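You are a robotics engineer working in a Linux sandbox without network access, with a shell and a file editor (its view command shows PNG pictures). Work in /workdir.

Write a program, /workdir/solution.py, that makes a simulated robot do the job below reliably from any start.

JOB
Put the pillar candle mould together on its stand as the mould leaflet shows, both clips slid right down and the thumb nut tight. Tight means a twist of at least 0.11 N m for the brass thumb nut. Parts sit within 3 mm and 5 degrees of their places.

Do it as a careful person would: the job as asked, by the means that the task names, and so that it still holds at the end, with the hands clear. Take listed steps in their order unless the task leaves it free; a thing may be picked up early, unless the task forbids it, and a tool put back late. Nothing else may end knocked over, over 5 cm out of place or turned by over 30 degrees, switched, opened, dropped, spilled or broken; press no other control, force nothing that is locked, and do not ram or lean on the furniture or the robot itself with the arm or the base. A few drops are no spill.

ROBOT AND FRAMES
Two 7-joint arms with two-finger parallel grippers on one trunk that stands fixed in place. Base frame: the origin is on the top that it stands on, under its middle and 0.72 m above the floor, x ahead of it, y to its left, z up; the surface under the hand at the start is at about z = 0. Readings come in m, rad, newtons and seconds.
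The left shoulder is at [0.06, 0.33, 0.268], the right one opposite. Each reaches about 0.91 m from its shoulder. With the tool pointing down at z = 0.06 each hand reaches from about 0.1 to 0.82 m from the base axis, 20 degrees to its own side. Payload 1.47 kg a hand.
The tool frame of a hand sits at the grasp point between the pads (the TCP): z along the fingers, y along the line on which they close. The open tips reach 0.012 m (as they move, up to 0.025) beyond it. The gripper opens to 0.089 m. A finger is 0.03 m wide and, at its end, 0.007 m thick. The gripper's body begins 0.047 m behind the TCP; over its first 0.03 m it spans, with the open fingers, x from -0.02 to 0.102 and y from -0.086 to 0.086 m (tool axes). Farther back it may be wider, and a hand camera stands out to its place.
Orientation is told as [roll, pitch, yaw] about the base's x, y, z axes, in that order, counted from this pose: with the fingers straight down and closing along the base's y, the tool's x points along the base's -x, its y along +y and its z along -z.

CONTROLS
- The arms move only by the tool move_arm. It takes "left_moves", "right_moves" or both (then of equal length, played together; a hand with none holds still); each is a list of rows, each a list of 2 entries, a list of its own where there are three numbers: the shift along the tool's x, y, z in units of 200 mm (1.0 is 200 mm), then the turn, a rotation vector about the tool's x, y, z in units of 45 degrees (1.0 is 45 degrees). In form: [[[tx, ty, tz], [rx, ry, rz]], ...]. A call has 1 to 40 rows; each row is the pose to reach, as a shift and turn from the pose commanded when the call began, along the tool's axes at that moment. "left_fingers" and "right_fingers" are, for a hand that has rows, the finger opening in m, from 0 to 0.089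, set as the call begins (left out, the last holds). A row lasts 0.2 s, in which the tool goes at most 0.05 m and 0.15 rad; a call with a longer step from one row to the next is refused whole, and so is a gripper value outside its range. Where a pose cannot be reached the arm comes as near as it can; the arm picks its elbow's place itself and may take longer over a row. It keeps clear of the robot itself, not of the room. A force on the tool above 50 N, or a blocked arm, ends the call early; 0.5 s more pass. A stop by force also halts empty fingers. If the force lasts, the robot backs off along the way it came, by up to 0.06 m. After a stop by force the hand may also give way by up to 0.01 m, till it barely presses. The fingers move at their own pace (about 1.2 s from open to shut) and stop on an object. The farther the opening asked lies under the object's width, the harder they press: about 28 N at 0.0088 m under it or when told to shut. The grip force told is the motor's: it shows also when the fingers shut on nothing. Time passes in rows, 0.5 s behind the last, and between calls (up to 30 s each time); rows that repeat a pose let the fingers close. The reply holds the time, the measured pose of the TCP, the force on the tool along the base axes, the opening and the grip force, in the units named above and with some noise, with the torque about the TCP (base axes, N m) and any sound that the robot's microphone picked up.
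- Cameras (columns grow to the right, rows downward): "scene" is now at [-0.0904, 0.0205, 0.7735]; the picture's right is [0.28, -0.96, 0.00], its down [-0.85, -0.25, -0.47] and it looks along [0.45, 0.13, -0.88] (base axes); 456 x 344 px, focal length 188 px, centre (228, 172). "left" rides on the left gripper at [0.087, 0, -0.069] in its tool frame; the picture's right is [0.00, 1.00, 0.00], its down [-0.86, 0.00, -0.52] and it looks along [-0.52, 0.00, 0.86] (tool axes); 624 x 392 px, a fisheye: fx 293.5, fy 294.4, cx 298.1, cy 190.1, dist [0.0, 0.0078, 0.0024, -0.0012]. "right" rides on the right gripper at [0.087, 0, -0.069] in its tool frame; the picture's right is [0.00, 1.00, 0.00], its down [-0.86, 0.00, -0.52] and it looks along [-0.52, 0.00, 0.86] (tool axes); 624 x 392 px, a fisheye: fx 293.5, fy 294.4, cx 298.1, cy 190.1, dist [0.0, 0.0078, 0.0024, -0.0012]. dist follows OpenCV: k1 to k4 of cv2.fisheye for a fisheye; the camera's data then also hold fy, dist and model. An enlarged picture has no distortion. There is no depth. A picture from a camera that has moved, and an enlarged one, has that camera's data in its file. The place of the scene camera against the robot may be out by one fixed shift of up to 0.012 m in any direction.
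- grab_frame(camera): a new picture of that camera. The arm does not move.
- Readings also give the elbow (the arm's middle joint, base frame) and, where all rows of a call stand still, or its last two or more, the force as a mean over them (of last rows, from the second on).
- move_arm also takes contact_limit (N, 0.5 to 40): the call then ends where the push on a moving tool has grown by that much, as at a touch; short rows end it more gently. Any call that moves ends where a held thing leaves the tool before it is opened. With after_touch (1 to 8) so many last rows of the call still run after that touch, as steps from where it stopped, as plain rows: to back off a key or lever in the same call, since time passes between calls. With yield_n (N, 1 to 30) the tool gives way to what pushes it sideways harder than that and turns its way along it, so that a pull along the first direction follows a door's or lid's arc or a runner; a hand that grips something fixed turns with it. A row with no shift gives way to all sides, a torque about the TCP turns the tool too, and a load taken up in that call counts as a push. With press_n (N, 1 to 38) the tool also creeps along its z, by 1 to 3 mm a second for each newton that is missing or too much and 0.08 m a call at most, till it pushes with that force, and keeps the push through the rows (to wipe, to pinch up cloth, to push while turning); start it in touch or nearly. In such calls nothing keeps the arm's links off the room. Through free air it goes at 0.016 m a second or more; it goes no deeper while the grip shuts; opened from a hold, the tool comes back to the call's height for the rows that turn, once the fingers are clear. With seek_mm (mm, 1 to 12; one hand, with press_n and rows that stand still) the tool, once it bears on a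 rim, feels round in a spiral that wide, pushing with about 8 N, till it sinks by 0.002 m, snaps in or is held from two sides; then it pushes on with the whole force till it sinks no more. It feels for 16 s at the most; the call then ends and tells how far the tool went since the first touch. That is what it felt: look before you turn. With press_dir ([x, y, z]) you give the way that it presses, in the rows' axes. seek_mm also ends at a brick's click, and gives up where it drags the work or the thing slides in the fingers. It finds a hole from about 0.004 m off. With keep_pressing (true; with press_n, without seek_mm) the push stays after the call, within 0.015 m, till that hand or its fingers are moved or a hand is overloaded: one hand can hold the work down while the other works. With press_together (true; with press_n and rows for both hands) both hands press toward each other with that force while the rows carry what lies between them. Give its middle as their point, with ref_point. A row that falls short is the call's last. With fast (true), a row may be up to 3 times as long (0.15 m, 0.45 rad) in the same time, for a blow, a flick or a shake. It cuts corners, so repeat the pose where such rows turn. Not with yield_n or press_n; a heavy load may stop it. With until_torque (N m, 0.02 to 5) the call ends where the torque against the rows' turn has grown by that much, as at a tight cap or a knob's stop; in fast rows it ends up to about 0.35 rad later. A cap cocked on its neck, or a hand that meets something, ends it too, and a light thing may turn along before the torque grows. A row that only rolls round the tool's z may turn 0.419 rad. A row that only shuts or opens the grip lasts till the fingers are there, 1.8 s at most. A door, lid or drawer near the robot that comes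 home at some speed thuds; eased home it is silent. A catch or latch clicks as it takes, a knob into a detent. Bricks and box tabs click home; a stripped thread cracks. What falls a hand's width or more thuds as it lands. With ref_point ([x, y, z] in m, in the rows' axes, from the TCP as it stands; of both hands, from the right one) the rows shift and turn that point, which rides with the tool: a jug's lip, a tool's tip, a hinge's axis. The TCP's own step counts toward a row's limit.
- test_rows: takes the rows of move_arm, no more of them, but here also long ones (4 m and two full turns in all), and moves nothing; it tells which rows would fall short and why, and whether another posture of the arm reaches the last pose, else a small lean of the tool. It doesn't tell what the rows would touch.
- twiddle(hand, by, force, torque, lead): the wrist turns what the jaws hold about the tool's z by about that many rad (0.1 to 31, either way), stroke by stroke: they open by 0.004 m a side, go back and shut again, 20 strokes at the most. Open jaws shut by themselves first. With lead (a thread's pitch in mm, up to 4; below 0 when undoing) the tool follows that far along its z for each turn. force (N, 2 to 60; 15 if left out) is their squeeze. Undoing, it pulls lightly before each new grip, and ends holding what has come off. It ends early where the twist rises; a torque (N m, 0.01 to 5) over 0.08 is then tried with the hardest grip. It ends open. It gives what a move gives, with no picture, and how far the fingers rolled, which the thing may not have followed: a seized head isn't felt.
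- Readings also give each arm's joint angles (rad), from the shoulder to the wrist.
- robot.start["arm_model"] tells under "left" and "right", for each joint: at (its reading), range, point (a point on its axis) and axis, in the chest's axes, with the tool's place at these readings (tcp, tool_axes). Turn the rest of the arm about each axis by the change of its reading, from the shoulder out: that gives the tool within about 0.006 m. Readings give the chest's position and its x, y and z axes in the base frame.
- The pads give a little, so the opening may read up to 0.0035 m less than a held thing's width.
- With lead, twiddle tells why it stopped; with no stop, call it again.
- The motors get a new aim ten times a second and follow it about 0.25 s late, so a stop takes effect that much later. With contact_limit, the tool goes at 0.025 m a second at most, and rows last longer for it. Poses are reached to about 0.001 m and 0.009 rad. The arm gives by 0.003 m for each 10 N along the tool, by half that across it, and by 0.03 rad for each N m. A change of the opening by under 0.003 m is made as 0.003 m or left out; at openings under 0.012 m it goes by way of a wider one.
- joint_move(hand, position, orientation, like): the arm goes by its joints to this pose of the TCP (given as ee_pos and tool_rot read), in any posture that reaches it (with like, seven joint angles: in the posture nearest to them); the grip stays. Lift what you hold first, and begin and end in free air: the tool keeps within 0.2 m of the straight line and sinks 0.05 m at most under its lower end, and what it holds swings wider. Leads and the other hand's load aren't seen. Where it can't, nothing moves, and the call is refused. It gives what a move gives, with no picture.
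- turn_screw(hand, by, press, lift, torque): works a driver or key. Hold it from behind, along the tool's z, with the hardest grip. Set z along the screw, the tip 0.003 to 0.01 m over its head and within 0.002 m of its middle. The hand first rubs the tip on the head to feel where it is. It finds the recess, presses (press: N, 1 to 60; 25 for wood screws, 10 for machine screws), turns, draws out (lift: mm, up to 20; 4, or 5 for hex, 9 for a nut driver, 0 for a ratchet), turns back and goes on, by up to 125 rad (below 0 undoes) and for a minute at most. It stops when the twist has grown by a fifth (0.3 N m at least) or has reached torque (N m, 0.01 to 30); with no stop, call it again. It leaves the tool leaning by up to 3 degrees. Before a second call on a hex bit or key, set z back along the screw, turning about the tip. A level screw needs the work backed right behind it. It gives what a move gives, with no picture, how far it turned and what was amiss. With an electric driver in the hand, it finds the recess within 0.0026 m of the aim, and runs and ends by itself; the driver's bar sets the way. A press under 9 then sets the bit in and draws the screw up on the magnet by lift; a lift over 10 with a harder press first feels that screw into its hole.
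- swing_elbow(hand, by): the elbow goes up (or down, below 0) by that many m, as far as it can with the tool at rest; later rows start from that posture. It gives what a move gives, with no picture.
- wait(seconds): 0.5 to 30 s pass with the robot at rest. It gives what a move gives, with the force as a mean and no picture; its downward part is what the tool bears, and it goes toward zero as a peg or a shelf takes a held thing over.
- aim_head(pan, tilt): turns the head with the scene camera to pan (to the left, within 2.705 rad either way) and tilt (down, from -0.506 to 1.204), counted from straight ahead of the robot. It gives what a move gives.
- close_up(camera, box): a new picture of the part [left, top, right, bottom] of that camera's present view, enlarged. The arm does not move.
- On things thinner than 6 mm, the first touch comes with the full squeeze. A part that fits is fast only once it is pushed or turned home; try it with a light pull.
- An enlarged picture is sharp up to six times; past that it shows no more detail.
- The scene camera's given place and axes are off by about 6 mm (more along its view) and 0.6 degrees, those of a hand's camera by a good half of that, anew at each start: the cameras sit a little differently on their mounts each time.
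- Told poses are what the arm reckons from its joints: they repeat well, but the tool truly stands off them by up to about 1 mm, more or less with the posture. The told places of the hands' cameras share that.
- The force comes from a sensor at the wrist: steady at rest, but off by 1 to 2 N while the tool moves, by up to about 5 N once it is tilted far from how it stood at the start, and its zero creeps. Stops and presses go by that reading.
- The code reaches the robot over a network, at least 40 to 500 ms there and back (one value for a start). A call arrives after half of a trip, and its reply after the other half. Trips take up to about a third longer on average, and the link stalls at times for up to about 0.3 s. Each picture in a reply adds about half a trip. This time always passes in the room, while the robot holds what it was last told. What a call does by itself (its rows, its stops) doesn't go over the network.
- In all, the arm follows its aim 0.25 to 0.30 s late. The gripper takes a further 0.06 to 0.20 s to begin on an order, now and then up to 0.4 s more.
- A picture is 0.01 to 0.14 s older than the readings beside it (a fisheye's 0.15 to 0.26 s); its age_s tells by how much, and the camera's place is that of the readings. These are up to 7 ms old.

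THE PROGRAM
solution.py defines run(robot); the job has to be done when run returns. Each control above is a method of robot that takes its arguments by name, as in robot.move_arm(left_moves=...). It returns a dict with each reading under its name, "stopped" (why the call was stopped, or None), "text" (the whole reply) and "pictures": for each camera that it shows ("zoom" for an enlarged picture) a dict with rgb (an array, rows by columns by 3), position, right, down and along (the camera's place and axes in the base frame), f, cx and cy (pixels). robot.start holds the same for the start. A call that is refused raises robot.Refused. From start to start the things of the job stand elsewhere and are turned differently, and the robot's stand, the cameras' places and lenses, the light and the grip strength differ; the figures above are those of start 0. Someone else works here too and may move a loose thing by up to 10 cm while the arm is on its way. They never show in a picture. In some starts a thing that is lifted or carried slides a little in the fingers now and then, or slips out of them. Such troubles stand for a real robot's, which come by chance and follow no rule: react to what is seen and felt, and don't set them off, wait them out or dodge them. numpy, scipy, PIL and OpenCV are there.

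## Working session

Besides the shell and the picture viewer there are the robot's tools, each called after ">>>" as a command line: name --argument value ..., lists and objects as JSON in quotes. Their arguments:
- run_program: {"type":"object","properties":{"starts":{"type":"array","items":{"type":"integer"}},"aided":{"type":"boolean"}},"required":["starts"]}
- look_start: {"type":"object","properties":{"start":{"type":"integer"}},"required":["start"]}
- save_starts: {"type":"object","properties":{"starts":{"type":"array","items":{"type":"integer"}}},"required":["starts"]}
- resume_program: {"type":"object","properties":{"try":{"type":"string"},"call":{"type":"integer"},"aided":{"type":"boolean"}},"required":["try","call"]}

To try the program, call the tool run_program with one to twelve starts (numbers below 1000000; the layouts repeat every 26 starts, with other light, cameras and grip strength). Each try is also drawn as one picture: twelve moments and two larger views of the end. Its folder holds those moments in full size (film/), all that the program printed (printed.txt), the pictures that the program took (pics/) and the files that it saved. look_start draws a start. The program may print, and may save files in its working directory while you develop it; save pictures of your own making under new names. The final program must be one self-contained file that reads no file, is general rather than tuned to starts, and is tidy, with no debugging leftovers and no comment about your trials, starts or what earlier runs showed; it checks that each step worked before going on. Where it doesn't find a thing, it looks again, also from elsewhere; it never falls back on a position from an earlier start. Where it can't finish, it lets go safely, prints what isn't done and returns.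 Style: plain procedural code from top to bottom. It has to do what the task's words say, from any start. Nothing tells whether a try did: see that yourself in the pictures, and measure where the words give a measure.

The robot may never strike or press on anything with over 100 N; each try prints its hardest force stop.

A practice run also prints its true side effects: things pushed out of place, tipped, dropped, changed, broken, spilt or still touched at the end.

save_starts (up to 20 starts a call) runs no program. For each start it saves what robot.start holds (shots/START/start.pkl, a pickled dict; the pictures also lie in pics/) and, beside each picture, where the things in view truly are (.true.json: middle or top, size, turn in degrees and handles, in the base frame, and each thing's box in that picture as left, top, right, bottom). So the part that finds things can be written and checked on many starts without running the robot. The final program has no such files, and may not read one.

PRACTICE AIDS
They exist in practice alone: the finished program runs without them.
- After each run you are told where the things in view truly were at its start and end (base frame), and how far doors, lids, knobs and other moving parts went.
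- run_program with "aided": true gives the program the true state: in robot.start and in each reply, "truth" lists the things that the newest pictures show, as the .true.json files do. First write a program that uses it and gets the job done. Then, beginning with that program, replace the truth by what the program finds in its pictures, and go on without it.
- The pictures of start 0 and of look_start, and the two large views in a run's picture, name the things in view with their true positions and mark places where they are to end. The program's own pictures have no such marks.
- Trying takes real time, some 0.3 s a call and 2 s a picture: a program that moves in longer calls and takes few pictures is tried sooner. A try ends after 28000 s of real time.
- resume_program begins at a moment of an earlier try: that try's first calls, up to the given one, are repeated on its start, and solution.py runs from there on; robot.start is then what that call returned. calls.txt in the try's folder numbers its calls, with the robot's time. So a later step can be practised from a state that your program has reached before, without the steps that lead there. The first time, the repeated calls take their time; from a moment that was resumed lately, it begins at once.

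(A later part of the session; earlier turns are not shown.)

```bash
                break
    expect(len(sights) >= 3, "the stand could not be measured")

    def misfit(values):
        place = inverse(frame(values[6:9], values[9] * Z))
        gaps = [twist_of(place @ nudged(told, values[:6]) @ seen) * [1, 1, 1, 0.2, 0.2, 0.2] for told, seen in sights]
        return np.r_[np.ravel(gaps), values[8]] / MM

    values = least_squares(misfit, np.r_[np.zeros(6), stand["pose"][:3, 3], heading(stand["pose"][:3, 0])]).x
    cell["mount"][hand], stand["pose"] = frame(values[:3], values[3:6]), frame(values[6:9], values[9] * Z)
    park(cell, hand)
E
cat > dev/src/45_ground.py <<'E'
# ---------------------------------------------------------------- a height map of the bench

MAP_CORNER, MAP_CELLS, MAP_STEP = np.array([-0.15, -1.02]), (320, 680), 3
LEVELS = np.array([0.003, 0.078, 0.14, 0.21])


def new_ground():
    """For each cell of the map, the lowest level that was seen through, and votes for bench or board."""
    spots = MAP_CORNER + (np.indices(MAP_CELLS).transpose(1, 2, 0) + 0.5) * MAP_STEP * MM
    return dict(spots=spots, top=np.full(MAP_CELLS, 0.28, np.float32), bench=np.zeros(MAP_CELLS), board=np.zeros(MAP_CELLS))


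def chart(ground, view, masks, known):
    """Space is free wherever the camera sees through it to the bench, a board or a known thing."""
    through = cv2.morphologyEx(np.float32(masks["bench"] | masks["board"] | known), cv2.MORPH_CLOSE, np.ones((5, 5)))
    distances = norm(ground["spots"] - view["pose"][:2, 3])
    for level in LEVELS[::-1]:
        near = (distances < 1.4 * (view["pose"][2, 3] - level)) & (ground["top"] > level - MM)
        pixels = project(view, np.c_[ground["spots"][near], np.full(near.sum(), level)])
        near[near] = shown = in_picture(view, pixels)
        if near.any():
            ground["top"][near] = np.where(sample(through, pixels[shown]) > 0.5, level, ground["top"][near])
    for floor in ("bench", "board"):
        ground[floor][near] += sample(np.float32(masks[floor] & ~known), pixels[shown]) / (0.01 + distances[near] ** 2)


def relief(cell, skip=()):
    """Heights on a 1 mm grid of all that stands on the bench, but for the things to skip."""
    ground = cell["ground"]
    nearest = distance_transform_edt(ground["bench"] + ground["board"] == 0, return_indices=True)[1]
    floor = 6 * MM * (ground["board"] > ground["bench"])[tuple(nearest)]
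    top = cv2.morphologyEx(ground["top"], cv2.MORPH_OPEN, np.ones((5, 5)))
    heights = np.float32(np.where(top > LEVELS[0] + MM, top, floor)).repeat(MAP_STEP, 0).repeat(MAP_STEP, 1)
    for thing in cell["things"]:
        if not any(thing is other for other in skip):
            points = points_of(thing, "surface")
            np.maximum.at(heights, map_index(heights, points), points[:, 2])
    return heights


def map_index(heights, points):
    cells = np.clip((points[..., :2] - MAP_CORNER) / MM, 0, np.array(heights.shape) - 1).astype(int)
    return cells[..., 0], cells[..., 1]


def widened(heights, millimetres):
    return cv2.dilate(heights, np.ones((2 * millimetres + 1,) * 2))


def headroom(heights, poses, points):
    """For each pose, how far the lowest of the points that ride with it stays above the height map."""
    placed = points @ np.swapaxes(poses[..., :3, :3], -1, -2) + poses[..., None, :3, 3]
    return (placed[..., 2] - heights[map_index(heights, placed)]).min(-1)


def box_points(boxes, spacing):
    points = []
    for low, high in boxes:
        lines = [np.linspace(a, b, int(np.ceil((b - a) / spacing)) + 1) for a, b in zip(low, high)]
        grid = np.array(np.meshgrid(*lines)).reshape(3, -1).T
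        points.append(grid[(np.isclose(grid, low) | np.isclose(grid, high)).any(1)])
    return np.vstack(points)


@cache
def hand_points(width, gap):
    """Points on the fingers and on the rest of the hand, over the fingers' way from the gap to the width."""
    both = np.array([hand_boxes(width), hand_boxes(gap)])
    boxes = np.stack([both[:, :, 0].min(0), both[:, :, 1].max(0)], axis=1)
    return box_points(boxes[:4], 4 * MM), box_points(boxes[4:], 11 * MM)


def free_spots(cell, heights, near):
    """Places on the bare bench with room round them, each with a cost that grows with the way there."""
    bare = (heights[1::MAP_STEP, 1::MAP_STEP] < MM) & (cv2.dilate(cell["ground"]["bench"], np.ones((3, 3))) > 0)
    room = (distance_transform_edt(bare) * MAP_STEP * MM)[::8, ::8].ravel()
    spots = cell["ground"]["spots"][::8, ::8].reshape(-1, 2)
    reach = np.min([abs(norm(spots - shoulder(cell, hand)[:2]) - 0.38) for hand in cell["hands"]], axis=0)
    costs = 2 * norm(spots - near[:2]) + 15 * np.maximum(0, 0.13 - room) + 10 * np.maximum(0, reach - 0.06)
    costs[room < 0.06] = np.inf
    chosen = []
    while len(chosen) < 4 and np.isfinite(costs.min()):
        chosen.append((costs.min(), np.r_[spots[costs.argmin()], 0]))
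        costs[norm(spots - spots[costs.argmin()]) < 0.1] = np.inf
    return chosen
E
cat > dev/src/50_planning.py <<'E'
# ---------------------------------------------------------------- choosing grips and ways

# Where a part can be pinched, in mm: the middle of the two faces, the axis across them, the width,
# and half the faces' size, level and upright.
PINCHES = {
    "seal": [((0, 0, 4.5), Y, 48.8, (0, 4.5))],
    "half": [((0, 2.9, z), X, 80, (2.6, 8)) for z in (71, 55, 40, 25, 9)]
            + [((x, 2.9, z), Y, 5.3, (2, 7)) for x in (-38, 38) for z in (67, 13)] + [((0, 25, 40), Z, 80, (9, 2))],
    "clip": [((0, 0, z), axis, width, (size, 10))
             for z in (60, 35, 10) for axis, width, size in ((Y, 19, 5.8), (X, 11.7, 9))],
    "collar": [((0, 0, 16), Y, 59, (0, 9))],
    "bar": [((x, 0, 5), axis, width, (14, size))
            for x in (0, -22, 22) for axis, width, size in ((Y, 16, 5), (Z, 10, 8))] + [((0, 0, 5), X, 76, (8, 5))],
    "nut": [((0, 0, 6), Y, 26, (0, 5))],
}


def open_gap(width):
    return min(WIDE, width + 10 * MM)


@cache
def grips_for(kind):
    """Tool poses in the part's frame, with the width held, a cost, and a number shared by like grips."""
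    grips, family = [], 0
    for middle, axis, width, size in PINCHES[kind]:
        face = np.array([(x, 0, z) for x in np.linspace(-1, 1, 5) for z in np.linspace(-1, 1, 9)]) * [size[0], 0, size[1]]
        lever = norm(np.array(middle) - SHAPES[kind]["middle"] / MM)
        for tilt in range(-180, 180, 15):
            placings = []
            for aside, depth in product((0, -5, 5, -9, 9, -13, 13), (-1, 0.5, 1.5, 2.5, 3.5, 5, 7, 10)):
                touched = carry(frame((aside, 0, -depth), -tilt * DEG * Y), face)
                inside = np.minimum(16 - abs(touched[:, 0]), -touched[:, 2])
                if inside.max() > 1.4:
                    span = norm(np.ptp(touched[inside > 0], axis=0))
                    cost = 6 / min(inside.max(), 8) + 5 / np.clip(span, 1, 14) + 0.015 * abs(aside) + 0.01 * lever
                    placings.append((cost, frame((-aside * MM, 0, depth * MM - tip_reach(width * MM)))))
            for spin, side in product(range(0, 180, 15) if kind in ROUND else [0], (0, np.pi)):
                base = frame(np.array(middle) * MM, spin * DEG * Z) @ turned(np.cross(Y, axis) * np.pi / 2)
                base = base @ turned(np.pi * X) @ turned(side * Z) @ turned(tilt * DEG * Y)
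                family += 1
                grips += [(base @ placing, width * MM, cost, family) for cost, placing in sorted(placings, key=first)]
    return [np.array(column) for column in zip(*grips)]


def surroundings(cell, thing):
    """Height maps of all but this thing, widened for the fingers, for the hand's body and for travel."""
    heights = relief(cell, [thing])
    return dict(exact=heights, fingers=widened(heights, 1), body=widened(heights, 6),
                travel=np.maximum(widened(relief(cell, [thing] + things_of(cell, "arm base")), 22), 0.08))


def hand_fits(maps, pose, width, gap, spare=0.8 * MM):
    fingers, body = hand_points(width, gap)
    return headroom(maps["fingers"], pose, fingers) > spare and headroom(maps["body"], pose, body) > spare + 2 * MM


def grip_fits(kind, grip, width):
    """Whether the hand touches the part with the faces of its pads only."""
    points = carry(inverse(grip), SHAPES[kind]["sparse"])[:, None]
    boxes = np.vstack([hand_boxes(width), hand_boxes(open_gap(width))]) + np.array([[-1, 1, -2], [1, -1, 2]]) * MM
    return not np.all((points > boxes[:, 0]) & (points < boxes[:, 1]), axis=2).any()


def route(cell, hand, maps, start, roll, goal, load=()):
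    """Waypoints that go up, pass over everything with the load and come down on the goal; and the last roll."""
    poses, roll = swing(cell, hand, start, roll, goal)
    points = np.vstack([box_points(np.vstack([hand_boxes(0.02), hand_boxes(WIDE)]), 0.025), *load])
    levels = np.array(poses)[:, 2, 3]
    needed = levels + np.maximum(0, 0.018 - headroom(maps["travel"], np.array(poses), points))
    needed = np.max([needed, np.r_[needed[1:], 0], np.r_[0, needed[:-1]]], axis=0)
    needed = np.minimum(np.maximum.accumulate(needed), np.maximum.accumulate(needed[::-1])[::-1])
    return [raised(pose, lift) for pose, lift in zip(poses, needed - levels)] + [goal], roll


def can_visit(cell, hand, maps, goals, load=()):
    """Whether the arm can go to these poses in turn; it carries the load from the first one on."""
    start, roll, rows = cell["aim"][hand], wrist_roll(cell, hand), []
    for goal in goals:
        waypoints, roll = route(cell, hand, maps, start, roll, goal, load if rows or cell["held"] else ())
        if not np.isfinite(strain(cell, hand, np.array(waypoints[2:]))).all():
            return False
        start, rows = goal, rows + waypoints[:-2:2] + waypoints[-2:]
    return in_reach(cell, hand, rows)


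def travel(cell, hand, maps, goal, fingers=None):
    """Go to the goal over everything that is in the way, with whatever the hand holds."""
    held = cell["held"]
    load = [carry(inverse(held["grip"]), SHAPES[held["thing"]["kind"]]["corners"])] if held else ()
    waypoints = route(cell, hand, maps, cell["aim"][hand], wrist_roll(cell, hand), goal, load)[0]
    cell["last hand"] = hand
    expect(move(cell, hand, waypoints, fingers, 0.025 if held else 0.04), "the arm was stopped on its way")


def carry_options(cell, thing, maps, goals, steepest=np.pi):
    """Ways to take the thing to one of these goals, which come with a cost and differ only in place and yaw."""
    grips, widths, costs, families = grips_for(thing["kind"])
    ends = np.array([thing["pose"] @ grips, goals[0][1] @ grips])
    usable = (-ends[..., 2, 2].max(0) > np.cos(65 * DEG)) & (-grips[:, 2, 2] >= np.cos(steepest))
    costs = costs.copy()
    for width in np.unique(widths[usable]):
        some = np.flatnonzero(usable & (widths == width))
        fingers = hand_points(width, open_gap(width))[0]
        tips = fingers[fingers[:, 2] > fingers[:, 2].max() - MM]
        usable[some] = headroom(maps["fingers"], ends[:, some], tips).min(0) > 0.8 * MM
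        costs[some] += 0.4 * (headroom(maps["body"], ends[0, some], tips) < 1.8 * MM)
    ranked = np.flatnonzero(usable)[np.argsort(costs[usable], kind="stable")]
    chosen = {}
    for k in ranked:
        if families[k] not in chosen and (thing["kind"] in ROUND or grip_fits(thing["kind"], grips[k], widths[k])):
            if all(hand_fits(maps, end, widths[k], open_gap(widths[k])) for end in ends[:1 + (len(goals) == 1), k]):
                chosen[families[k]] = k
    options, places = [], np.array([goal for _, goal in goals])
    for hand, k in product(cell["hands"], chosen.values()):
        totals = costs[k] + strain(cell, hand, ends[0, k]) + strain(cell, hand, places @ grips[k])
        totals += np.array([cost for cost, _ in goals]) + 2 * arm_terms(cell, hand, ends[0, k])[1]
        options += [(totals[n], dict(hand=hand, thing=thing, grip=grips[k], width=widths[k], goal=places[n]))
                    for n in np.argsort(totals)[:12:3] if np.isfinite(totals[n])]
    return options


def best_option(cell, maps, options):
    """The cheapest of the options that touches nothing and that the arm can follow."""
    refused = []
    for _, plan in sorted(options, key=first):
        hand, thing, width = plan["hand"], plan["thing"], plan["width"]
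        ends = np.array([thing["pose"] @ plan["grip"], plan["goal"] @ plan["grip"]])
        likeness = [abs(ends - others).max(axis=(1, 2)) < 0.28 for other, others in refused if other == hand]
        if any(like.all() for like in likeness) or np.max(np.sum(likeness, axis=0)) >= 3:
            continue
        if hand_fits(maps, ends[1], width, open_gap(width)):
            if can_visit(cell, hand, maps, ends, [carry(inverse(plan["grip"]), SHAPES[thing["kind"]]["corners"])]):
                return dict(plan, maps=maps)
            refused.append((hand, ends))
        if len(refused) > 40:
            break
    return None


def open_seats(cell, kind):
    seats = [stand_pose(cell) @ seat for seat in SEATS[kind]]
    taken = [thing["pose"] for thing in things_of(cell, kind) if not thing["loose"]]
    return [seat for seat in seats if not any(len(seats) == 1 or apart(seat, pose)[1] < 1 for pose in taken)]


def release_pose(kind, seat):
    """Where the fingers let a part go: the seal just on the rod, the nut on the thread, a half leaning back."""
    if kind == "half":
        return seat @ frame(0.026 * Y, -3 * DEG * X) @ frame(-0.0258 * Y)
    return raised(seat, {"seal": 0.098, "nut": 0.004}.get(kind, 0))


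def fitting_plan(cell, thing):
    """A way to take the part from where it lies straight onto the stand, or None."""
    kind, maps, options = thing["kind"], surroundings(cell, thing), []
    spins = range(0, 360, 15 if kind in ROUND else 180 if kind == "bar" else 360)
    for seat in open_seats(cell, kind):
        goals = [(0, release_pose(kind, seat) @ turned(spin * DEG * Z)) for spin in spins]
        options += [(cost, dict(plan, seat=seat)) for cost, plan in carry_options(cell, thing, maps, goals, 32 * DEG)
                    if kind != "half" or plan["width"] > 0.05]
    return best_option(cell, maps, options) if thing["pose"][2, 2] > 0.7 else None


def resting_goals(cell, thing, maps, rest):
    """Poses on free spots of the bench; upright, a part best faces the arm as it will on the stand."""
    goals = []
    for cost, spot in free_spots(cell, maps["exact"], points_of(thing, "middle")):
        hand = min(cell["hands"], key=lambda hand: norm(spot - shoulder(cell, hand)))
        swung = heading(spot - shoulder(cell, hand)) - heading(stand_pose(cell)[:3, 3] - shoulder(cell, hand))
        headings = np.array([heading(seat[:3, 0]) + swung for seat in open_seats(cell, thing["kind"])])
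        for yaw in np.arange(0, 360, 15) * DEG:
            askew = abs(wrapped(headings - yaw)).min() * (thing["kind"] in ("half", "clip") and rest[2, 2] > 0.5)
            goals.append((cost + 0.4 * askew, frame(spot, yaw * Z) @ rest))
    return goals


def shifting_plan(cell, thing):
    """A way to set the part down on a free spot, nearer to upright if that can be done, or None."""
    kind, maps, options = thing["kind"], surroundings(cell, thing), []
    for quarters in RESTS[kind] + [-X, 2 * X]:
        rest = resting(kind, quarters)
        slant = np.arccos(abs(rest[2, 2]) if kind in FLIPS and kind not in TELLTALES else rest[2, 2])
        goals = [(cost + 6 * slant, goal) for cost, goal in resting_goals(cell, thing, maps, rest)]
        if goals and slant < angle_between(Z, thing["pose"][:3, 2]) + 40 * DEG:
            options += carry_options(cell, thing, maps, goals)
    return best_option(cell, maps, options)


def lies_on(upper, lower):
    high, low = points_of(upper), points_of(lower)
    gaps = cKDTree(low[:, :2]).query(high[:, :2])[0]
    return (gaps < 1.2 * MM).sum() > 5 and np.percentile(high[gaps < 1.2 * MM, 2], 10) > np.median(low[:, 2])


def neighbours(cell, thing, distance):
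    """The other loose parts within this distance, nearest first."""
    others = [(norm((points_of(other, "middle") - points_of(thing, "middle"))[:2]), other)
              for other in cell["things"] if other["loose"] and other is not thing]
    return [other for gap, other in sorted(others, key=first) if gap < distance]


def next_plan(cell, parts):
    """Fit one of these parts; failing that, shift one, or else what lies on it or crowds it."""
    free = [part for part in parts if not any(lies_on(other, part) for other in neighbours(cell, part, 0.09))]
    crowd = [other for part in parts for other in neighbours(cell, part, 0.12)]
    for planner, thing in [(fitting_plan, part) for part in free] + [(shifting_plan, part) for part in free + crowd]:
        plan = planner(cell, thing)
        if plan:
            return plan
    return None


def reach_with_empty_hand(cell, maps, poses, gap):
    """Of these poses over the stand, the easiest for either hand; it is returned with that hand."""
    options = [(strain(cell, hand, pose) + 0.5 * abs(arm_terms(cell, hand, pose)[5]), hand, pose)
               for hand in cell["hands"] for pose in poses]
    for cost, hand, pose in sorted(options, key=first):
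        if np.isfinite(cost) and hand_fits(maps, pose, gap, gap) and can_visit(cell, hand, maps, [pose]):
            return hand, pose
    raise RuntimeError("no hand can reach the rod")
E
cat > dev/src/60_handling.py <<'E'
# ---------------------------------------------------------------- handling the parts

def holding(cell):
    held = cell["held"]
    return bool(held) and abs(opening(cell, held["hand"]) - held["width"]) < 4.5 * MM


def lift_clear(cell, hand, height):
    """Draw the hand straight up, slowly at first."""
    aim = cell["aim"][hand]
    return move(cell, hand, between(aim, raised(aim, min(height, 0.02)), 0.005) + [raised(aim, height)], length=0.015)


def inspect_ends(cell, thing):
    """Look at a lying part from both its ends until it is clear which of them is the top."""
    middle, maps = points_of(thing, "middle"), surroundings(cell, None)
    hand = min(cell["hands"], key=lambda hand: norm(middle - shoulder(cell, hand)))
    yaw = heading(thing["pose"][:3, 2])
    cell["focus"] = thing
    for turn, tilt in ((0, 0), (180, 0), (35, 15), (215, 15), (-35, 15), (145, 15), (70, -20), (-110, -20)):
        goal = frame(middle, (yaw + turn * DEG) * Z) @ turned(np.pi * X) @ turned(tilt * DEG * Y) @ frame((0.04, 0, -0.1))
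        goal = raised(goal, max(0, 0.02 - headroom(maps["travel"], goal, np.vstack(hand_points(WIDE, WIDE)))))
        if thing["sureness"] < SURE and can_visit(cell, hand, maps, [goal]):
            travel(cell, hand, maps, goal, WIDE)
            expect(measure(cell, hand, thing) is not False, f"the {thing['kind']} is no longer where it was")
    thing["inspected"] = True
    park(cell, hand)


def pick_up(cell, plan):
    """Look again from just above, then grip the part and lift it. False if it lies too far off for the plan."""
    hand, thing, grip, width, maps = (plan[key] for key in ("hand", "thing", "grip", "width", "maps"))
    planned, gap, name = thing["pose"], open_gap(width), thing["kind"]
    lowest = carry(planned @ grip, np.vstack(hand_points(width, gap)))[:, 2].min()
    cell["focus"] = thing
    travel(cell, hand, maps, raised(planned @ grip, max(0.05, 0.1 - lowest)), WIDE)
    for other in neighbours(cell, thing, 0.2):
        expect(measure(cell, hand, other) is not False, f"a {other['kind']} is no longer where it was")
    expect(measure(cell, hand, thing, 3 * MM, 3 * DEG), f"the {name} is no longer where it was")
    goal = thing["pose"] @ grip
    goal = raised(goal, np.clip(0.8 * MM - headroom(maps["fingers"], goal, hand_points(width, gap)[0]), 0, MM))
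    if any(apart(planned, thing["pose"]) > [6 * MM, 6 * DEG]) or not hand_fits(maps, goal, width, gap, 0.3 * MM):
        return False
    move(cell, hand, [raised(goal, cell["aim"][hand][2, 3] - goal[2, 3])])
    set_fingers(cell, hand, gap)
    move(cell, hand, [goal], length=0.005, contact_limit=6)
    expect(apart(goal, tool_pose(cell, hand))[0] < 2.5 * MM, f"the fingers met something on the way to the {name}")
    there = measure(cell, hand, thing)
    expect(there is not False and apart(goal, thing["pose"] @ grip)[0] < 4 * MM, f"the {name} is not between the fingers")
    set_fingers(cell, hand, max(0, width - 10 * MM))
    cell["held"] = dict(plan, grip=inverse(thing["pose"]) @ tool_pose(cell, hand), origin=thing["pose"])
    expect(holding(cell), f"the fingers missed the {name}")
    expect(lift_clear(cell, hand, 0.03) and holding(cell), f"the {name} slipped out as it was lifted")
    return True


def measure_held(cell):
    """Measure how the part sits in the fingers now. The rubber seal is a little squashed there."""
    held = cell["held"]
    hand, thing = held["hand"], held["thing"]
    expect(holding(cell), f"the {thing['kind']} slipped out of the fingers")
    model = SHAPES[thing["kind"]]
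    if thing["kind"] == "seal":
        squash = np.eye(3) - (1 - opening(cell, hand) / held["width"]) * np.outer(held["grip"][:3, 1], held["grip"][:3, 1])
        model = dict(model, points=model["points"] @ squash, triangles=model["triangles"] @ squash)
    thing["pose"] = tool_pose(cell, hand) @ inverse(held["grip"])
    seen = measure(cell, hand, thing, 2 * MM, 3 * DEG, model) or measure(cell, hand, thing, 5 * MM, 10 * DEG, model)
    expect(seen, f"the {thing['kind']} can't be made out in the fingers")
    held["grip"] = inverse(thing["pose"]) @ tool_pose(cell, hand)


def let_go(cell, rise=0.06):
    """Open the fingers, draw the hand up and see where the part stays."""
    held, cell["held"] = cell["held"], None
    hand, thing = held["hand"], held["thing"]
    thing["pose"] = tool_pose(cell, hand) @ inverse(held["grip"])
    set_fingers(cell, hand, open_gap(held["width"]))
    lift_clear(cell, hand, rise)
    set_fingers(cell, hand, WIDE)
    return measure(cell, hand, thing, 3 * MM, 4 * DEG)


def set_down(cell, goal):
    """Stand the held part on the bench at this pose."""
    held = cell["held"]
    hand = held["hand"]
    travel(cell, hand, held["maps"], raised(goal @ held["grip"], 0.03))
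    measure_held(cell)
    move(cell, hand, [raised(goal @ held["grip"], 0.03)])
    if move(cell, hand, [raised(goal @ held["grip"], 4 * MM)], length=0.004, contact_limit=5):
        move(cell, hand, [raised(goal @ held["grip"], -3 * MM)], length=0.001, contact_limit=3)
    expect(let_go(cell, 0.08), f"the {held['thing']['kind']} did not stay where it was put")


def sight_stand(cell, hand):
    """How the stand lies against its known pose, as this hand sees it from here."""
    stand = things_of(cell, "stand")[0]
    known = stand["pose"]
    expect(measure(cell, hand, stand, MM, 0.3 * DEG) is not False, "the stand is no longer where it was")
    seen, stand["pose"] = stand["pose"], known
    return frame(carry(seen, 0.05 * Z) - carry(known, 0.05 * Z))


def line_up(cell, hand, goal):
    """Go to the goal; gives the shift that makes up for most of what the arm lags there."""
    move(cell, hand, [goal], length=0.005, contact_limit=6)
    return frame(0.6 * (goal[:3, 3] - tool_pose(cell, hand)[:3, 3]) * [1, 1, 0])


def lower_into(cell, goal, mouth):
    """Lower the held part to its goal; it meets its guide at the mouth's height above that. True if it got there."""
    held = cell["held"]
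    hand, kind, end = held["hand"], held["thing"]["kind"], goal @ held["grip"]
    outward = unit(goal[:3, 1] * [1, 1, 0]) * (kind == "half")
    move(cell, hand, [frame(5 * MM * outward) @ raised(end, cell["aim"][hand][2, 3] - end[2, 3])])
    if kind == "half" and not move(cell, hand, [frame(5 * MM * outward) @ raised(end, 0.03)], contact_limit=5):
        return False
    end = line_up(cell, hand, frame(0.8 * MM * outward) @ raised(end, mouth + 3 * MM)) @ end
    if kind == "seal":
        move(cell, hand, [raised(end, -8 * MM)], length=0.0015, contact_limit=40)
    elif move(cell, hand, [raised(end, max(0, mouth - 0.01))], length=0.0015, contact_limit=7):
        move(cell, hand, [end], length=0.004, contact_limit=25)
        if kind != "nut":
            press_down(cell, hand, 15 if kind == "clip" else 6, 5)
    return tool_pose(cell, hand)[2, 3] - end[2, 3] < {"seal": 14 * MM, "nut": 3 * MM}.get(kind, 1.5 * MM)


def fit_on(cell, plan):
    """Take the held part over its seat, measure both, lower it in and let go."""
    hand, thing, kind = plan["hand"], plan["thing"], plan["thing"]["kind"]
    height = (inverse(stand_pose(cell)) @ plan["goal"])[2, 3]
    mouth = {"half": 0.026, "clip": 0.094, "collar": 0.094}.get(kind, ROD_TIP) - height
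    hover = (0.094 if kind == "clip" else ROD_TIP) + 0.012 - height
    travel(cell, hand, plan["maps"], raised(plan["goal"] @ cell["held"]["grip"], hover))
    for x, y in ((0, 0), (0, 0), (0.7, 0), (-0.7, 0), (0, 0.8), (1.3, -0.4), (-1.3, -0.4)):
        goal = sight_stand(cell, hand) @ plan["goal"] @ frame((x * MM, y * MM, 0))
        measure_held(cell)
        expect(all(apart(plan["grip"], cell["held"]["grip"]) < [12 * MM, 20 * DEG]), f"the {kind} has slid too far")
        if lower_into(cell, goal, mouth) or not holding(cell):
            expect(let_go(cell), f"the {kind} did not stay on the stand")
            return
        lift_clear(cell, hand, hover - (tool_pose(cell, hand) @ inverse(cell["held"]["grip"]) - goal)[2, 3])
    raise RuntimeError(f"the {kind} does not go in")


def seat_error(cell, thing):
    """How far a part is from its nearest seat: level distance, height and angle."""
    kind, middle, errors = thing["kind"], SHAPES[thing["kind"]]["middle"], []
    for seat, spin in product(SEATS[kind], (0, np.pi) if kind == "bar" else (0,)):
        seat = stand_pose(cell) @ seat @ turned(spin * Z)
        seat = spun_like(seat, thing["pose"]) if kind in ROUND else seat
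        offset = carry(thing["pose"], middle) - carry(seat, middle)
        errors.append(np.array([norm(offset[:2]), abs(offset[2]), apart(seat, thing["pose"])[1]]))
    return min(errors, key=lambda error: error @ [1, 1, 0.03])


def seated(cell, thing):
    return all(seat_error(cell, thing) < [2.3 * MM, 2.3 * MM, 3 * DEG])


def on_rod(cell, thing):
    return all(seat_error(cell, thing)[::2] < [3 * MM, 15 * DEG]) and thing["pose"][2, 3] < ROD_TIP


def push_seal_down(cell, seal):
    """The seal grips the rod: push it home with the finger tips astride the rod and the hand leaning clear."""
    seat, gap, maps = stand_pose(cell) @ SEATS["seal"][0], 0.016, surroundings(cell, seal)
    poses = [raised(seat, 0.012) @ turned(yaw * DEG * Z) @ turned(np.pi * X) @ turned(tilt * DEG * Y)
             @ frame((np.sign(tilt) * 0.016, 0, -tip_reach(gap))) for yaw in range(0, 360, 15) for tilt in (45, -39)]
    hand, goal = reach_with_empty_hand(cell, maps, poses, gap)
    travel(cell, hand, maps, raised(goal, 0.125), gap)
    goal = line_up(cell, hand, raised(goal, seal["pose"][2, 3] - seat[2, 3] + 3 * MM)) @ goal
    move(cell, hand, [goal], length=0.003)
    for _ in range(3):
        press_down(cell, hand, np.clip(force(cell, hand)[2] + 12, 20, 38), 10)
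        if tool_pose(cell, hand)[2, 3] < goal[2, 3] + MM:
            break
    move(cell, hand, [raised(goal, 0.125)], length=0.01)
    set_fingers(cell, hand, WIDE)
    seal["pose"] = spun_like(seat, seal["pose"])
    expect(measure(cell, hand, seal), "the seal is not at the foot of the rod")
    park(cell, hand)


def screw_down(cell, nut):
    """Take the nut from straight above, run it down the thread and tighten it."""
    seat, gap, maps = stand_pose(cell) @ SEATS["nut"][0], 0.036, surroundings(cell, nut)
    grip = turned(np.pi * X) @ frame(-(tip_reach(0.026) + 4 * MM) * Z)
    hand, goal = reach_with_empty_hand(cell, maps, [seat @ turned(yaw * DEG * Z) @ grip for yaw in range(0, 360, 15)], gap)
    for _ in range(8):
        travel(cell, hand, maps, raised(goal, 0.035), 0.06)
        expect(measure(cell, hand, nut) and on_rod(cell, nut), "the nut is not on the rod")
        set_fingers(cell, hand, gap)
        onto = frame(points_of(nut, "middle") - carry(seat, SHAPES["nut"]["middle"])) @ goal
        onto = line_up(cell, hand, raised(onto, 0.012)) @ onto
        expect(move(cell, hand, [onto], length=0.004, contact_limit=6), "the fingers met something beside the nut")
        reply = note(cell, cell["robot"].twiddle(hand=hand, by=25, lead=0.8, torque=NUT_TORQUE))
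        lift_clear(cell, hand, 0.03)
        if "torque" in (reply["stopped"] or ""):
            set_fingers(cell, hand, 0.06)
            expect(measure(cell, hand, nut) and seated(cell, nut), "the nut is tight before it is down")
            park(cell, hand)
            return
    raise RuntimeError("the nut does not get tight")
E
cat > dev/src/70_job.py <<'E'
# ---------------------------------------------------------------- the job

NUT_TORQUE = 0.16
SURE = 20


def find(cell, kind):
    """Look for the parts of this kind, from more places if need be; others that are missing are noted too."""
    for places in (LOOKOUTS, MORE_LOOKOUTS):
        look_around(cell, [kind] if kind == "stand" else SEATS, [kind], places)
        for thing in cell["things"]:
            thing["doubted"] = False


def get_ready(cell):
    """Find the stand, calibrate the cameras of the hands that reach it, and survey the bench."""
    for hand in HANDS:
        park(cell, hand)
    find(cell, "stand")
    expect(things_of(cell, "stand"), "the stand was not found")
    cell["hands"] = [hand for hand in HANDS if arm_terms(cell, hand, stand_pose(cell))[1] < 0.6]
    for hand in cell["hands"]:
        calibrate(cell, hand)
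    cell["ground"] = new_ground()
    look_around(cell, SEATS, [], LOOKOUTS)


def advance(cell, kind):
    """Do the next thing that brings a part of this kind nearer to its seat."""
    find(cell, kind)
    parts = [thing for thing in things_of(cell, kind) if thing["loose"]]
    expect(parts, f"no {kind} was found")
    for part in parts:
        cell["focus"] = part
        if kind == "seal" and on_rod(cell, part):
            push_seal_down(cell, part)
        if kind == "nut" and on_rod(cell, part):
            screw_down(cell, part)
        if seated(cell, part):
            part["loose"] = False
            return
        if kind in TELLTALES and part["pose"][2, 2] < 0.7 and not part.get("inspected"):
            inspect_ends(cell, part)
    plan = next_plan(cell, parts)
    expect(plan, f"there is no way to grip the {kind}")
    if pick_up(cell, plan):
        if "seat" in plan:
            fit_on(cell, plan)
        else:
            set_down(cell, plan["goal"])
    park(cell, plan["hand"])


def recover(cell):
    """Put back what is still held, take both hands away, and doubt where the loose parts are."""
    if holding(cell):
        set_down(cell, cell["held"]["origin"])
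    elif cell["held"]:
        forget(cell, cell["held"]["thing"])
        cell["held"] = None
    for hand in HANDS:
        if cell["aim"][hand][2, 3] < 0.17:
            lift_clear(cell, hand, 0.18 - cell["aim"][hand][2, 3])
        park(cell, hand)
    for thing in cell["things"]:
        thing["doubted"] = thing["loose"]


def run(robot):
    cell = new_cell(robot)
    get_ready(cell)
    for kind in SEATS:
        for _ in range(12):
            if not open_seats(cell, kind):
                break
            try:
                advance(cell, kind)
            except RuntimeError as trouble:
                print(f"Setback: {trouble}.")
                recover(cell)
        else:
            print(f"Not done: the {kind} and what follows it.")
            return
    print("The mould is assembled and the nut is tight.")
E
python3 - <<'E'
s=open('/workdir/dev/src/10_shapes.py').read()
s=s.replace("import cv2\n","from functools import cache\nfrom itertools import product\n\nimport cv2\n").replace("from scipy.optimize","from scipy.ndimage import distance_transform_edt\nfrom scipy.optimize")
open('/workdir/dev/src/10_shapes.py','w').write(s)
s=open('/workdir/dev/src/20_arms.py').read()
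a=s.index("def close_view"); b=s.index("    half = np.ptp(pixels")
s=s[:a]+'''def present_view(cell, hand):
    """How the camera stands now, without taking a picture."""
    view = view_from(cell, hand, cell["lens"][hand])
    return dict(view, pose=tool_pose(cell, hand) @ cell["camera"][hand] @ cell["mount"][hand])


def close_view(cell, hand, points, margin=8 * MM):
    """An enlarged picture of these points, with its edges."""
    wide = present_view(cell, hand)
    pixels = np.clip(project(wide, points), 0, wide["rgb"].shape[1::-1])
'''+s[b:]
s=s.replace(', tool=tool, hand=hand,',',').replace("things=[], held=None, ground=new_ground())","things=[], held=None, focus=None, ground=new_ground())\n    cell[\"last hand\"] = \"right\"")
open('/workdir/dev/src/20_arms.py','w').write(s)
E
cat > dev/debug.py <<'E'


# ================================================================ DEV HOOKS
import time as _time, pickle as _pickle
_LOG=open('log.txt','w'); _C={}; _N=[0]; _T0=_time.time()
np.set_printoptions(suppress=True,linewidth=200)
_KIND={'red rubber seal':'seal','mould half':'half','blue mould clip':'clip','yellow pouring collar':'collar','centring bar':'bar','brass thumb nut':'nut','mould stand':'stand'}
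_print=print
def log(*a): _print(f"[{_C.get('calls',0)}]",*a,file=_LOG,flush=True)
def print(*a): _print(*a); log('PRINT',*a)
def show(p): return f"{np.round(p[:3,3]*1e3,1).tolist()} {np.round(Rotation.from_matrix(p[:3,:3]).as_euler('xyz',degrees=True),1).tolist()}"
def _dump(v,m,pose,txt):
    im=v['rgb'][:,:,::-1].copy()
    if pose is not None:
        p,r=outline(m,pose,v)
        if len(p):
            idx,px,n=edge_index(v,carry(pose,p),r@pose[:3,:3].T)
            for q,g in zip(px,v['gaps'][idx]): cv2.circle(im,tuple(int(x*16) for x in q),18,(0,255,0) if g<2.1 else (0,0,255),-1,cv2.LINE_AA,4)
    cv2.putText(im,txt,(4,30),0,0.6,(255,255,0),2); _N[0]+=1; cv2.imwrite('m%03d.jpg'%_N[0],im); return 'm%03d'%_N[0]
def _wrap(name):
    def deco(f):
        g=globals()[name]; globals()[name]=lambda *a,**k: f(g,*a,**k)
    return deco
def _slim(v): return {k:x for k,x in v.items() if k not in('gaps','nearest','edge_points','edge_normals','edge_strength')}
@_wrap('best_fit')
def _(g,model,pose,view,*a):
    r=g(model,pose,view,*a); _C['fit']=(view,model,pose,r); return r
@_wrap('measure')
def _(g,cell,hand,thing,*a):
    _C['fit']=None; r=g(cell,hand,thing,*a)
    if _C['fit']:
        v,m,p,(s,q)=_C['fit']; d=apart(p,spun_like(q,p) if thing['kind'] in ROUND else q); n=_dump(v,m,q,f"{thing['kind']} {s:.2f}")
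        log('   ',n,thing['kind'],'held' if cell['held'] and cell['held']['thing'] is thing else '',f"{s:.2f} d={d[0]*1e3:.1f}mm {d[1]/DEG:.1f}deg",show(thing['pose']),f"sure {thing['sureness']:.0f}" if thing['kind'] in TELLTALES else '','' if r else 'FAILED')
        if s<0.7: _pickle.dump((_slim(v),thing['kind'],p,a[:2]),open(n+'.pkl','wb'))
    else: log('    unseen',thing['kind'])
    return r
@_wrap('search')
def _(g,kind,view,*a):
    t=_time.time(); r=g(kind,view,*a); n=_dump(view,SHAPES[kind],r[1],f"search {kind} {r[0]:.2f}"); log('   ',n,'search',kind,f"{r[0]:.2f}",show(r[1]) if r[1] is not None else '',f"{_time.time()-t:.1f}s")
    if r[0]<0.75: _pickle.dump((_slim(view),kind,a),open(n+'.pkl','wb'))
    return r
@_wrap('send')
def _(g,cell,hand,poses,fingers=None,**o):
    r=g(cell,hand,poses,fingers,**o); e=(tool_pose(cell,hand)[:3,3]-poses[-1][:3,3])*1e3
    extra=[l[:170] for l in r['text'].split('\n') if not l.startswith(('left_','right_','chest','time_s','head')) and 'joints allow' not in l]
    if extra or norm(force(cell,hand))>3 or norm(e)>2 or r[hand+'_elbow'][2]<0.2: log('      move',hand,np.round(np.array(r[hand+'_ee_pos'])*1e3,1).tolist(),'err',np.round(e,1).tolist(),'F',r[hand+'_contact_force'],'open',r[hand+'_opening'],{k:x for k,x in o.items() if k in('contact_limit','press_n')},'elbow %.2f'%r[hand+'_elbow'][2],*extra[:2])
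    return r
@_wrap('in_reach')
def _(g,cell,hand,w):
    r=g(cell,hand,w)
    if not r: log('      refused',hand,len(w),_C.get('text','')[:200].replace('\n',' '))
    return r
def _planlog(name):
    @_wrap(name)
    def _(g,cell,thing):
        t=_time.time(); p=g(cell,thing)
        log(name,thing['kind'],show(thing['pose']),f"{_time.time()-t:.1f}s",*([p['hand'],'w',round(p['width']*1e3),'grip',show(p['grip']),'goal',show(p['goal']),'tilts',[round(angle_between(-Z,(e@p['grip'])[:3,2])/DEG) for e in (thing['pose'],p['goal'])]] if p else ['NONE'])); return p
_planlog('fitting_plan'); _planlog('shifting_plan')
def _trace(name):
    @_wrap(name)
    def _(g,cell,*a,**k):
        log(' ',name,*[x for x in a if isinstance(x,(str,tuple))]); r=g(cell,*a,**k)
        if name in('lower_into','pick_up') and not r: log(' ',name,'FALSE')
        if name=='calibrate': log('  mount',show(cell['mount'][a[0]]),'stand',show(stand_pose(cell)))
        return r
for _n in 'look_from calibrate inspect_ends pick_up set_down fit_on lower_into push_seal_down screw_down recover'.split(): _trace(_n)
def _save(cell,name): _pickle.dump({**{k:x for k,x in cell.items() if k not in('robot','held')},'ground':{k:np.float16(x) for k,x in cell['ground'].items() if k!='spots'},'start':{k:x for k,x in cell['robot'].start.items() if k!='pictures'}},open(name,'wb'))
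@_wrap('advance')
def _(g,cell,kind):
    log('ADVANCE',kind,f"t={cell['reading']['time_s']} real={_time.time()-_T0:.0f}"); _save(cell,'cell%d.pkl'%_C['calls']); return g(cell,kind)
@_wrap('get_ready')
def _(g,cell):
    if RESUME:
        c=_pickle.loads(RESUME); cell.update({k:c[k] for k in('hands','mount','things')}); cell['ground'].update({k:np.float32(x) for k,x in c['ground'].items()}); return
    g(cell); h=relief(cell); cv2.imwrite('relief.png',cv2.applyColorMap(np.uint8(np.sqrt(np.clip(h,0,.28)/.28)*255),cv2.COLORMAP_TURBO)[::-2,::-2])
    log('FOUND',[t['kind'] for t in cell['things'][2:]],'MISSING',missing(cell,SEATS))
    if STOP_AFTER_SURVEY: _save(cell,'cell.pkl'); SEATS.clear()
class _Spy:
    def __init__(s,r): s.r=r; s.start=r.start; s.Refused=r.Refused; _C['calls']=0
    def __getattr__(s,n):
        def f(**k):
            try: r=getattr(s.r,n)(**k)
            except s.Refused as e: _C['text']='REFUSED '+str(e); log('      REFUSED',n,str(e)[:150]); raise
            _C['calls']+=1; _C['text']=r['text']
            if n=='twiddle': log('      twiddle',[l for l in r['text'].split('\n') if not l.startswith(('left','right','chest','time'))])
            return r
        return f
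@_wrap('run')
def _(g,robot):
    if RESUME: robot.start['pictures']={h:robot.grab_frame(camera=h)['pictures'][h] for h in HANDS}
    g(_Spy(robot)); log('END real=%.0f'%(_time.time()-_T0))
RESUME=None; STOP_AFTER_SURVEY=False
E
cat > dev/build.py <<'E'
import sys,glob,re,zlib,base64,pickle
# build.py [final] [survey] [resume=path/cellN.pkl] [extra=file]
s='\n\n\n'.join(open(f).read().strip('\n') for f in sorted(glob.glob('/workdir/dev/src/*.py')))+'\n'
if 'final' not in sys.argv:
    s+=open('/workdir/dev/debug.py').read()
    if 'survey' in sys.argv: s+='STOP_AFTER_SURVEY=True\n'
    for a in sys.argv:
        if a.startswith('resume='):
            c=pickle.load(open(a[7:],'rb')); c={k:c[k] for k in('hands','mount','things','ground')}
            s+='import zlib,base64\nRESUME=zlib.decompress(base64.b64decode(%r))\n'%base64.b64encode(zlib.compress(pickle.dumps(c)))
        if a.startswith('extra='): s+=open(a[6:]).read()
open('/workdir/solution.py','w').write(s); compile(s,'s','exec')
E
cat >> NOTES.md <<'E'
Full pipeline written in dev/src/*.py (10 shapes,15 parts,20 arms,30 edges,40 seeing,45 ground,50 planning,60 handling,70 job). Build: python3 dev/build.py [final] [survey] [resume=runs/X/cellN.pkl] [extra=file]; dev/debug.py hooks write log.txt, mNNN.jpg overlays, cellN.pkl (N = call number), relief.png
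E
python3 dev/build.py; python3 -m pyflakes solution.py 2>&1 | head
```

```text
python3.13: No module named pyflakes
```

>>> run_program --starts '[16]'

```text
start 16: the program ran to its end; ended at 743 s after 289 calls; force stops 0; side effects: none; picture: runs/016_start16/film.png
truly, at the start (base frame, m): red rubber seal middle [0.301, 0.199, 0.012], turned 133.0 degrees; mould half middle [0.24, 0.338, 0.046], turned 5.0 degrees; blue mould clip middle [0.297, -0.244, 0.041], turned -82.0 degrees; mould half middle [0.324, 0.339, 0.046], turned -115.0 degrees; blue mould clip middle [0.288, -0.18, 0.041], turned -82.0 degrees; yellow pouring collar middle [0.195, 0.247, 0.019], turned -25.0 degrees; centring bar middle [0.183, -0.22, 0.011], turned -131.0 degrees; brass thumb nut middle [0.217, -0.37, 0.01], turned 39.0 degrees; mould leaflet middle [0.536, -0.348, 0.133], turned -90.0 degrees; mould clip board middle [0.248, -0.252, 0.012], turned -82.0 degrees; mould stand middle [0.235, -0.04, 0.066], turned -90.0 degrees
truly, at the end (base frame, m): red rubber seal middle [0.235, -0.04, 0.02], turned 105.0 degrees; mould half middle [0.222, -0.04, 0.054], turned 90.0 degrees; blue mould clip middle [0.235, -0.002, 0.057], turned 90.0 degrees; mould half middle [0.249, -0.04, 0.054], turned -90.0 degrees; blue mould clip middle [0.236, -0.078, 0.057], turned -90.0 degrees; yellow pouring collar middle [0.236, -0.04, 0.099], turned -79.0 degrees; centring bar middle [0.235, -0.04, 0.117], turned -90.0 degrees; brass thumb nut middle [0.235, -0.04, 0.128], turned 165.0 degrees; drilled craft stick middle [0.32, 0.498, 0.015], turned -90.0 degrees; mould leaflet middle [0.536, -0.348, 0.133], turned -90.0 degrees; sticky-footed wick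 middle [0.2, 0.501, 0.037], turned 0.0 degrees; drilled craft stick middle [0.32, 0.546, 0.015], turned -90.0 degrees; sticky-footed wick middle [0.2, 0.547, 0.037], turned 0.0 degrees; mould shell board middle [0.271, 0.3, 0.003], turned -94.0 degrees; stick board middle [0.32, 0.57, 0.007], turned -90.0 degrees; drilled craft stick middle [0.32, 0.594, 0.015], turned -90.0 degrees
The mould is assembled and the nut is tight.
```

```bash
cd /workdir && cut -c1-200 runs/016_start16/log.txt | head -70
```

```text
[4]   look_from right (-55, 0.27)
[8]     m001 search stand 0.93 [233.1, -42.7, -0.6] [0.2, 0.3, 89.9] 0.9s
[9]   calibrate left
[21]   mount [0.6, 3.3, 1.6] [-0.2, -0.1, -0.2] stand [234.9, -39.4, 0.2] [0.0, 0.0, 90.1]
[21]   calibrate right
[33]   mount [-0.1, 0.2, -1.1] [0.5, -0.0, -0.1] stand [235.0, -39.4, 0.1] [0.0, 0.0, 90.0]
[33]   look_from right (-55, 0.27)
[37]     m002 search clip 0.82 [287.2, -178.6, 7.1] [0.0, -0.0, -81.1] 1.0s
[38]     m003 search clip 0.85 [296.7, -242.6, 7.4] [0.2, -0.2, -80.7] 0.7s
[39]     m004 search nut 0.92 [215.9, -367.5, 3.0] [19.0, -0.2, 8.8] 0.6s
[40]     m005 search bar 0.97 [183.0, -218.4, 5.7] [0.2, -0.3, 49.4] 0.6s
[41]     m006 search half 0.52 [4.2, 11.5, 18.3] [-19.8, -11.2, -131.5] 1.6s
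[42]     m007 search half 0.42 [38.4, -316.2, -14.9] [-9.7, 8.5, 79.6] 2.2s
[42]   look_from right (-10, 0.27)
[45]   look_from right (35, 0.27)
[49]   look_from left (-55, 0.27)
[53]     m008 search seal 0.98 [299.7, 199.0, 6.3] [-0.2, 0.2, -6.9] 0.6s
[54]     m009 search collar 0.98 [193.9, 247.1, 6.4] [0.1, 0.1, -6.2] 0.8s
[55]     m010 search half 0.91 [240.1, 322.8, 8.7] [0.6, 0.2, 5.7] 1.6s
[56]     m011 search half 0.92 [310.9, 346.1, 5.7] [-0.1, 0.3, -115.0] 1.1s
[56]   look_from left (-10, 0.27)
[59]   look_from left (35, 0.27)
[63] FOUND ['stand', 'socket', 'clip', 'socket', 'clip', 'nut', 'bar', 'seal', 'collar', 'half', 'half'] MISSING []
[63] ADVANCE seal t=132.0 real=112
[64] fitting_plan seal [299.7, 199.0, 6.3] [-0.2, 0.2, -6.9] 1.1s left w 49 grip [-0.0, -0.0, 24.8] [-180.0, 0.0, -15.0] goal [235.0, -39.4, 112.1] [0.0, 0.0, -45.0] tilts [0, 0]
[64]   pick_up
[66]     m012 collar  0.99 d=1.3mm 0.1deg [194.8, 246.4, 5.8] [0.0, -0.0, -6.2]  
[67]     m013 half  0.91 d=1.3mm 0.2deg [311.2, 345.1, 6.2] [-0.1, 0.1, -115.0] sure 86 
[67]     unseen half
[68]     m014 seal  0.96 d=0.8mm 0.3deg [300.4, 198.8, 6.1] [0.1, 0.0, -6.9]  
[72]     m015 seal  0.98 d=0.5mm 0.0deg [300.1, 199.0, 5.8] [0.1, -0.0, -6.9]  
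[74]   fit_on
[76]     m016 stand  0.78 d=0.2mm 0.2deg [234.8, -39.4, -0.1] [0.1, -0.1, 90.1]  
[77]     m017 seal held 0.91 d=0.6mm 0.4deg [235.1, -40.0, 144.5] [0.1, -0.1, -45.0]  
[77]   lower_into
[80]       move left [235.8, -41.4, 133.3] err [0.8, -1.6, 4.4] F [-0.2, 1.6, 9.8] open 0.0456 {'contact_limit': 40} elbow 0.56
[82]       move left [235.3, -39.3, 188.9] err [-0.5, 2.1, -4.4] F [-0.2, 0.1, -0.4] open 0.0589 {} elbow 0.56
[84]     m018 seal  0.96 d=4.4mm 1.6deg [234.8, -40.3, 112.5] [-0.1, 1.2, -45.0]  
[85] ADVANCE seal t=175.6 real=153
[85]   push_seal_down
[89]       move left [235.0, -43.9, 59.1] err [-0.2, -1.5, 3.5] F [-1.1, 0.3, 9.3] open 0.0155 {} elbow 0.47
[90]       move left [234.8, -44.2, 54.3] err [-0.2, -0.3, -4.8] F [-1.7, 4.3, 21.8] open 0.0155 {'press_n': 21.3} elbow 0.47
[91]       move left [235.8, -41.1, 172.9] err [0.6, 1.3, -7.7] F [-0.2, 0.2, 0.0] open 0.0155 {} elbow 0.51
[93]     m019 seal  0.96 d=0.6mm 0.1deg [235.3, -39.8, 14.4] [0.1, 0.0, -45.0]  
[94] ADVANCE half t=208.9 real=183
[95] fitting_plan half [240.1, 322.8, 8.7] [0.6, 0.2, 5.7] 22.6s left w 80 grip [0.0, 8.5, 84.9] [180.0, 15.0, -90.0] goal [234.7, -39.4, 15.4] [-3.0, 0.0, 90.0] tilts [16, 12]
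[95]   pick_up
[97]     m020 half  0.93 d=0.7mm 0.3deg [311.3, 345.7, 6.6] [0.1, 0.1, -114.8] sure 130 
[97]     unseen collar
[98]     m021 half  0.86 d=2.8mm 0.4deg [240.9, 324.5, 6.6] [0.2, 0.1, 5.5] sure 30 
[102]     m022 half  0.84 d=0.6mm 0.1deg [240.9, 324.4, 6.0] [0.3, 0.0, 5.5] sure 46 
[104]   fit_on
[106]     m023 stand  0.89 d=0.5mm 0.1deg [234.9, -39.2, 0.5] [0.0, -0.1, 90.1]  
[107]     m024 half held 0.86 d=0.4mm 0.2deg [234.4, -40.1, 144.0] [-3.3, -0.1, 90.0] sure 46 
[107]   lower_into
[113]       move left [223.4, -40.5, 99.8] err [1.1, -0.8, -0.8] F [0.8, 1.9, 6.0] open 0.0803 {'press_n': 6.0} elbow 0.56
[115]       move left [221.8, -39.8, 157.8] err [-1.6, 0.7, -2.0] F [0.0, -0.4, -0.3] open 0.0887 {} elbow 0.56
[117]     m025 half  0.91 d=2.0mm 3.5deg [234.8, -40.0, 14.5] [0.2, -0.1, 89.9] sure 68 
[118] ADVANCE half t=271.4 real=254
[118] ADVANCE half t=271.4 real=254
[119] fitting_plan half [311.3, 345.7, 6.6] [0.1, 0.1, -114.8] 2.0s left w 80 grip [-0.0, 15.9, 79.4] [-180.0, 0.0, 90.0] goal [235.2, -39.4, 15.4] [-3.0, 0.0, -90.0] tilts [0, 3]
[119]   pick_up
[121]     m026 collar  0.99 d=1.3mm 0.1deg [195.4, 247.6, 5.8] [0.1, -0.1, -6.2]  
[122]     m027 half  0.89 d=0.3mm 0.2deg [311.5, 345.5, 6.4] [-0.2, 0.1, -114.8] sure 188 
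[126]     m028 half  0.89 d=0.2mm 0.1deg [311.5, 345.5, 6.2] [-0.1, 0.1, -114.8] sure 246 
[128]   fit_on
[130]     m029 stand  0.73 d=0.5mm 0.3deg [234.6, -39.2, -0.2] [0.2, -0.1, 90.1]  
[131]     m030 half held 0.88 d=1.1mm 0.1deg [235.6, -39.2, 143.3] [-2.9, -0.2, -90.1] sure 246 
[131]   lower_into
[137]       move left [255.4, -40.4, 94.2] err [0.4, -0.7, 0.4] F [-1.8, 2.2, 7.0] open 0.0803 {'press_n': 6.0} elbow 0.56
```

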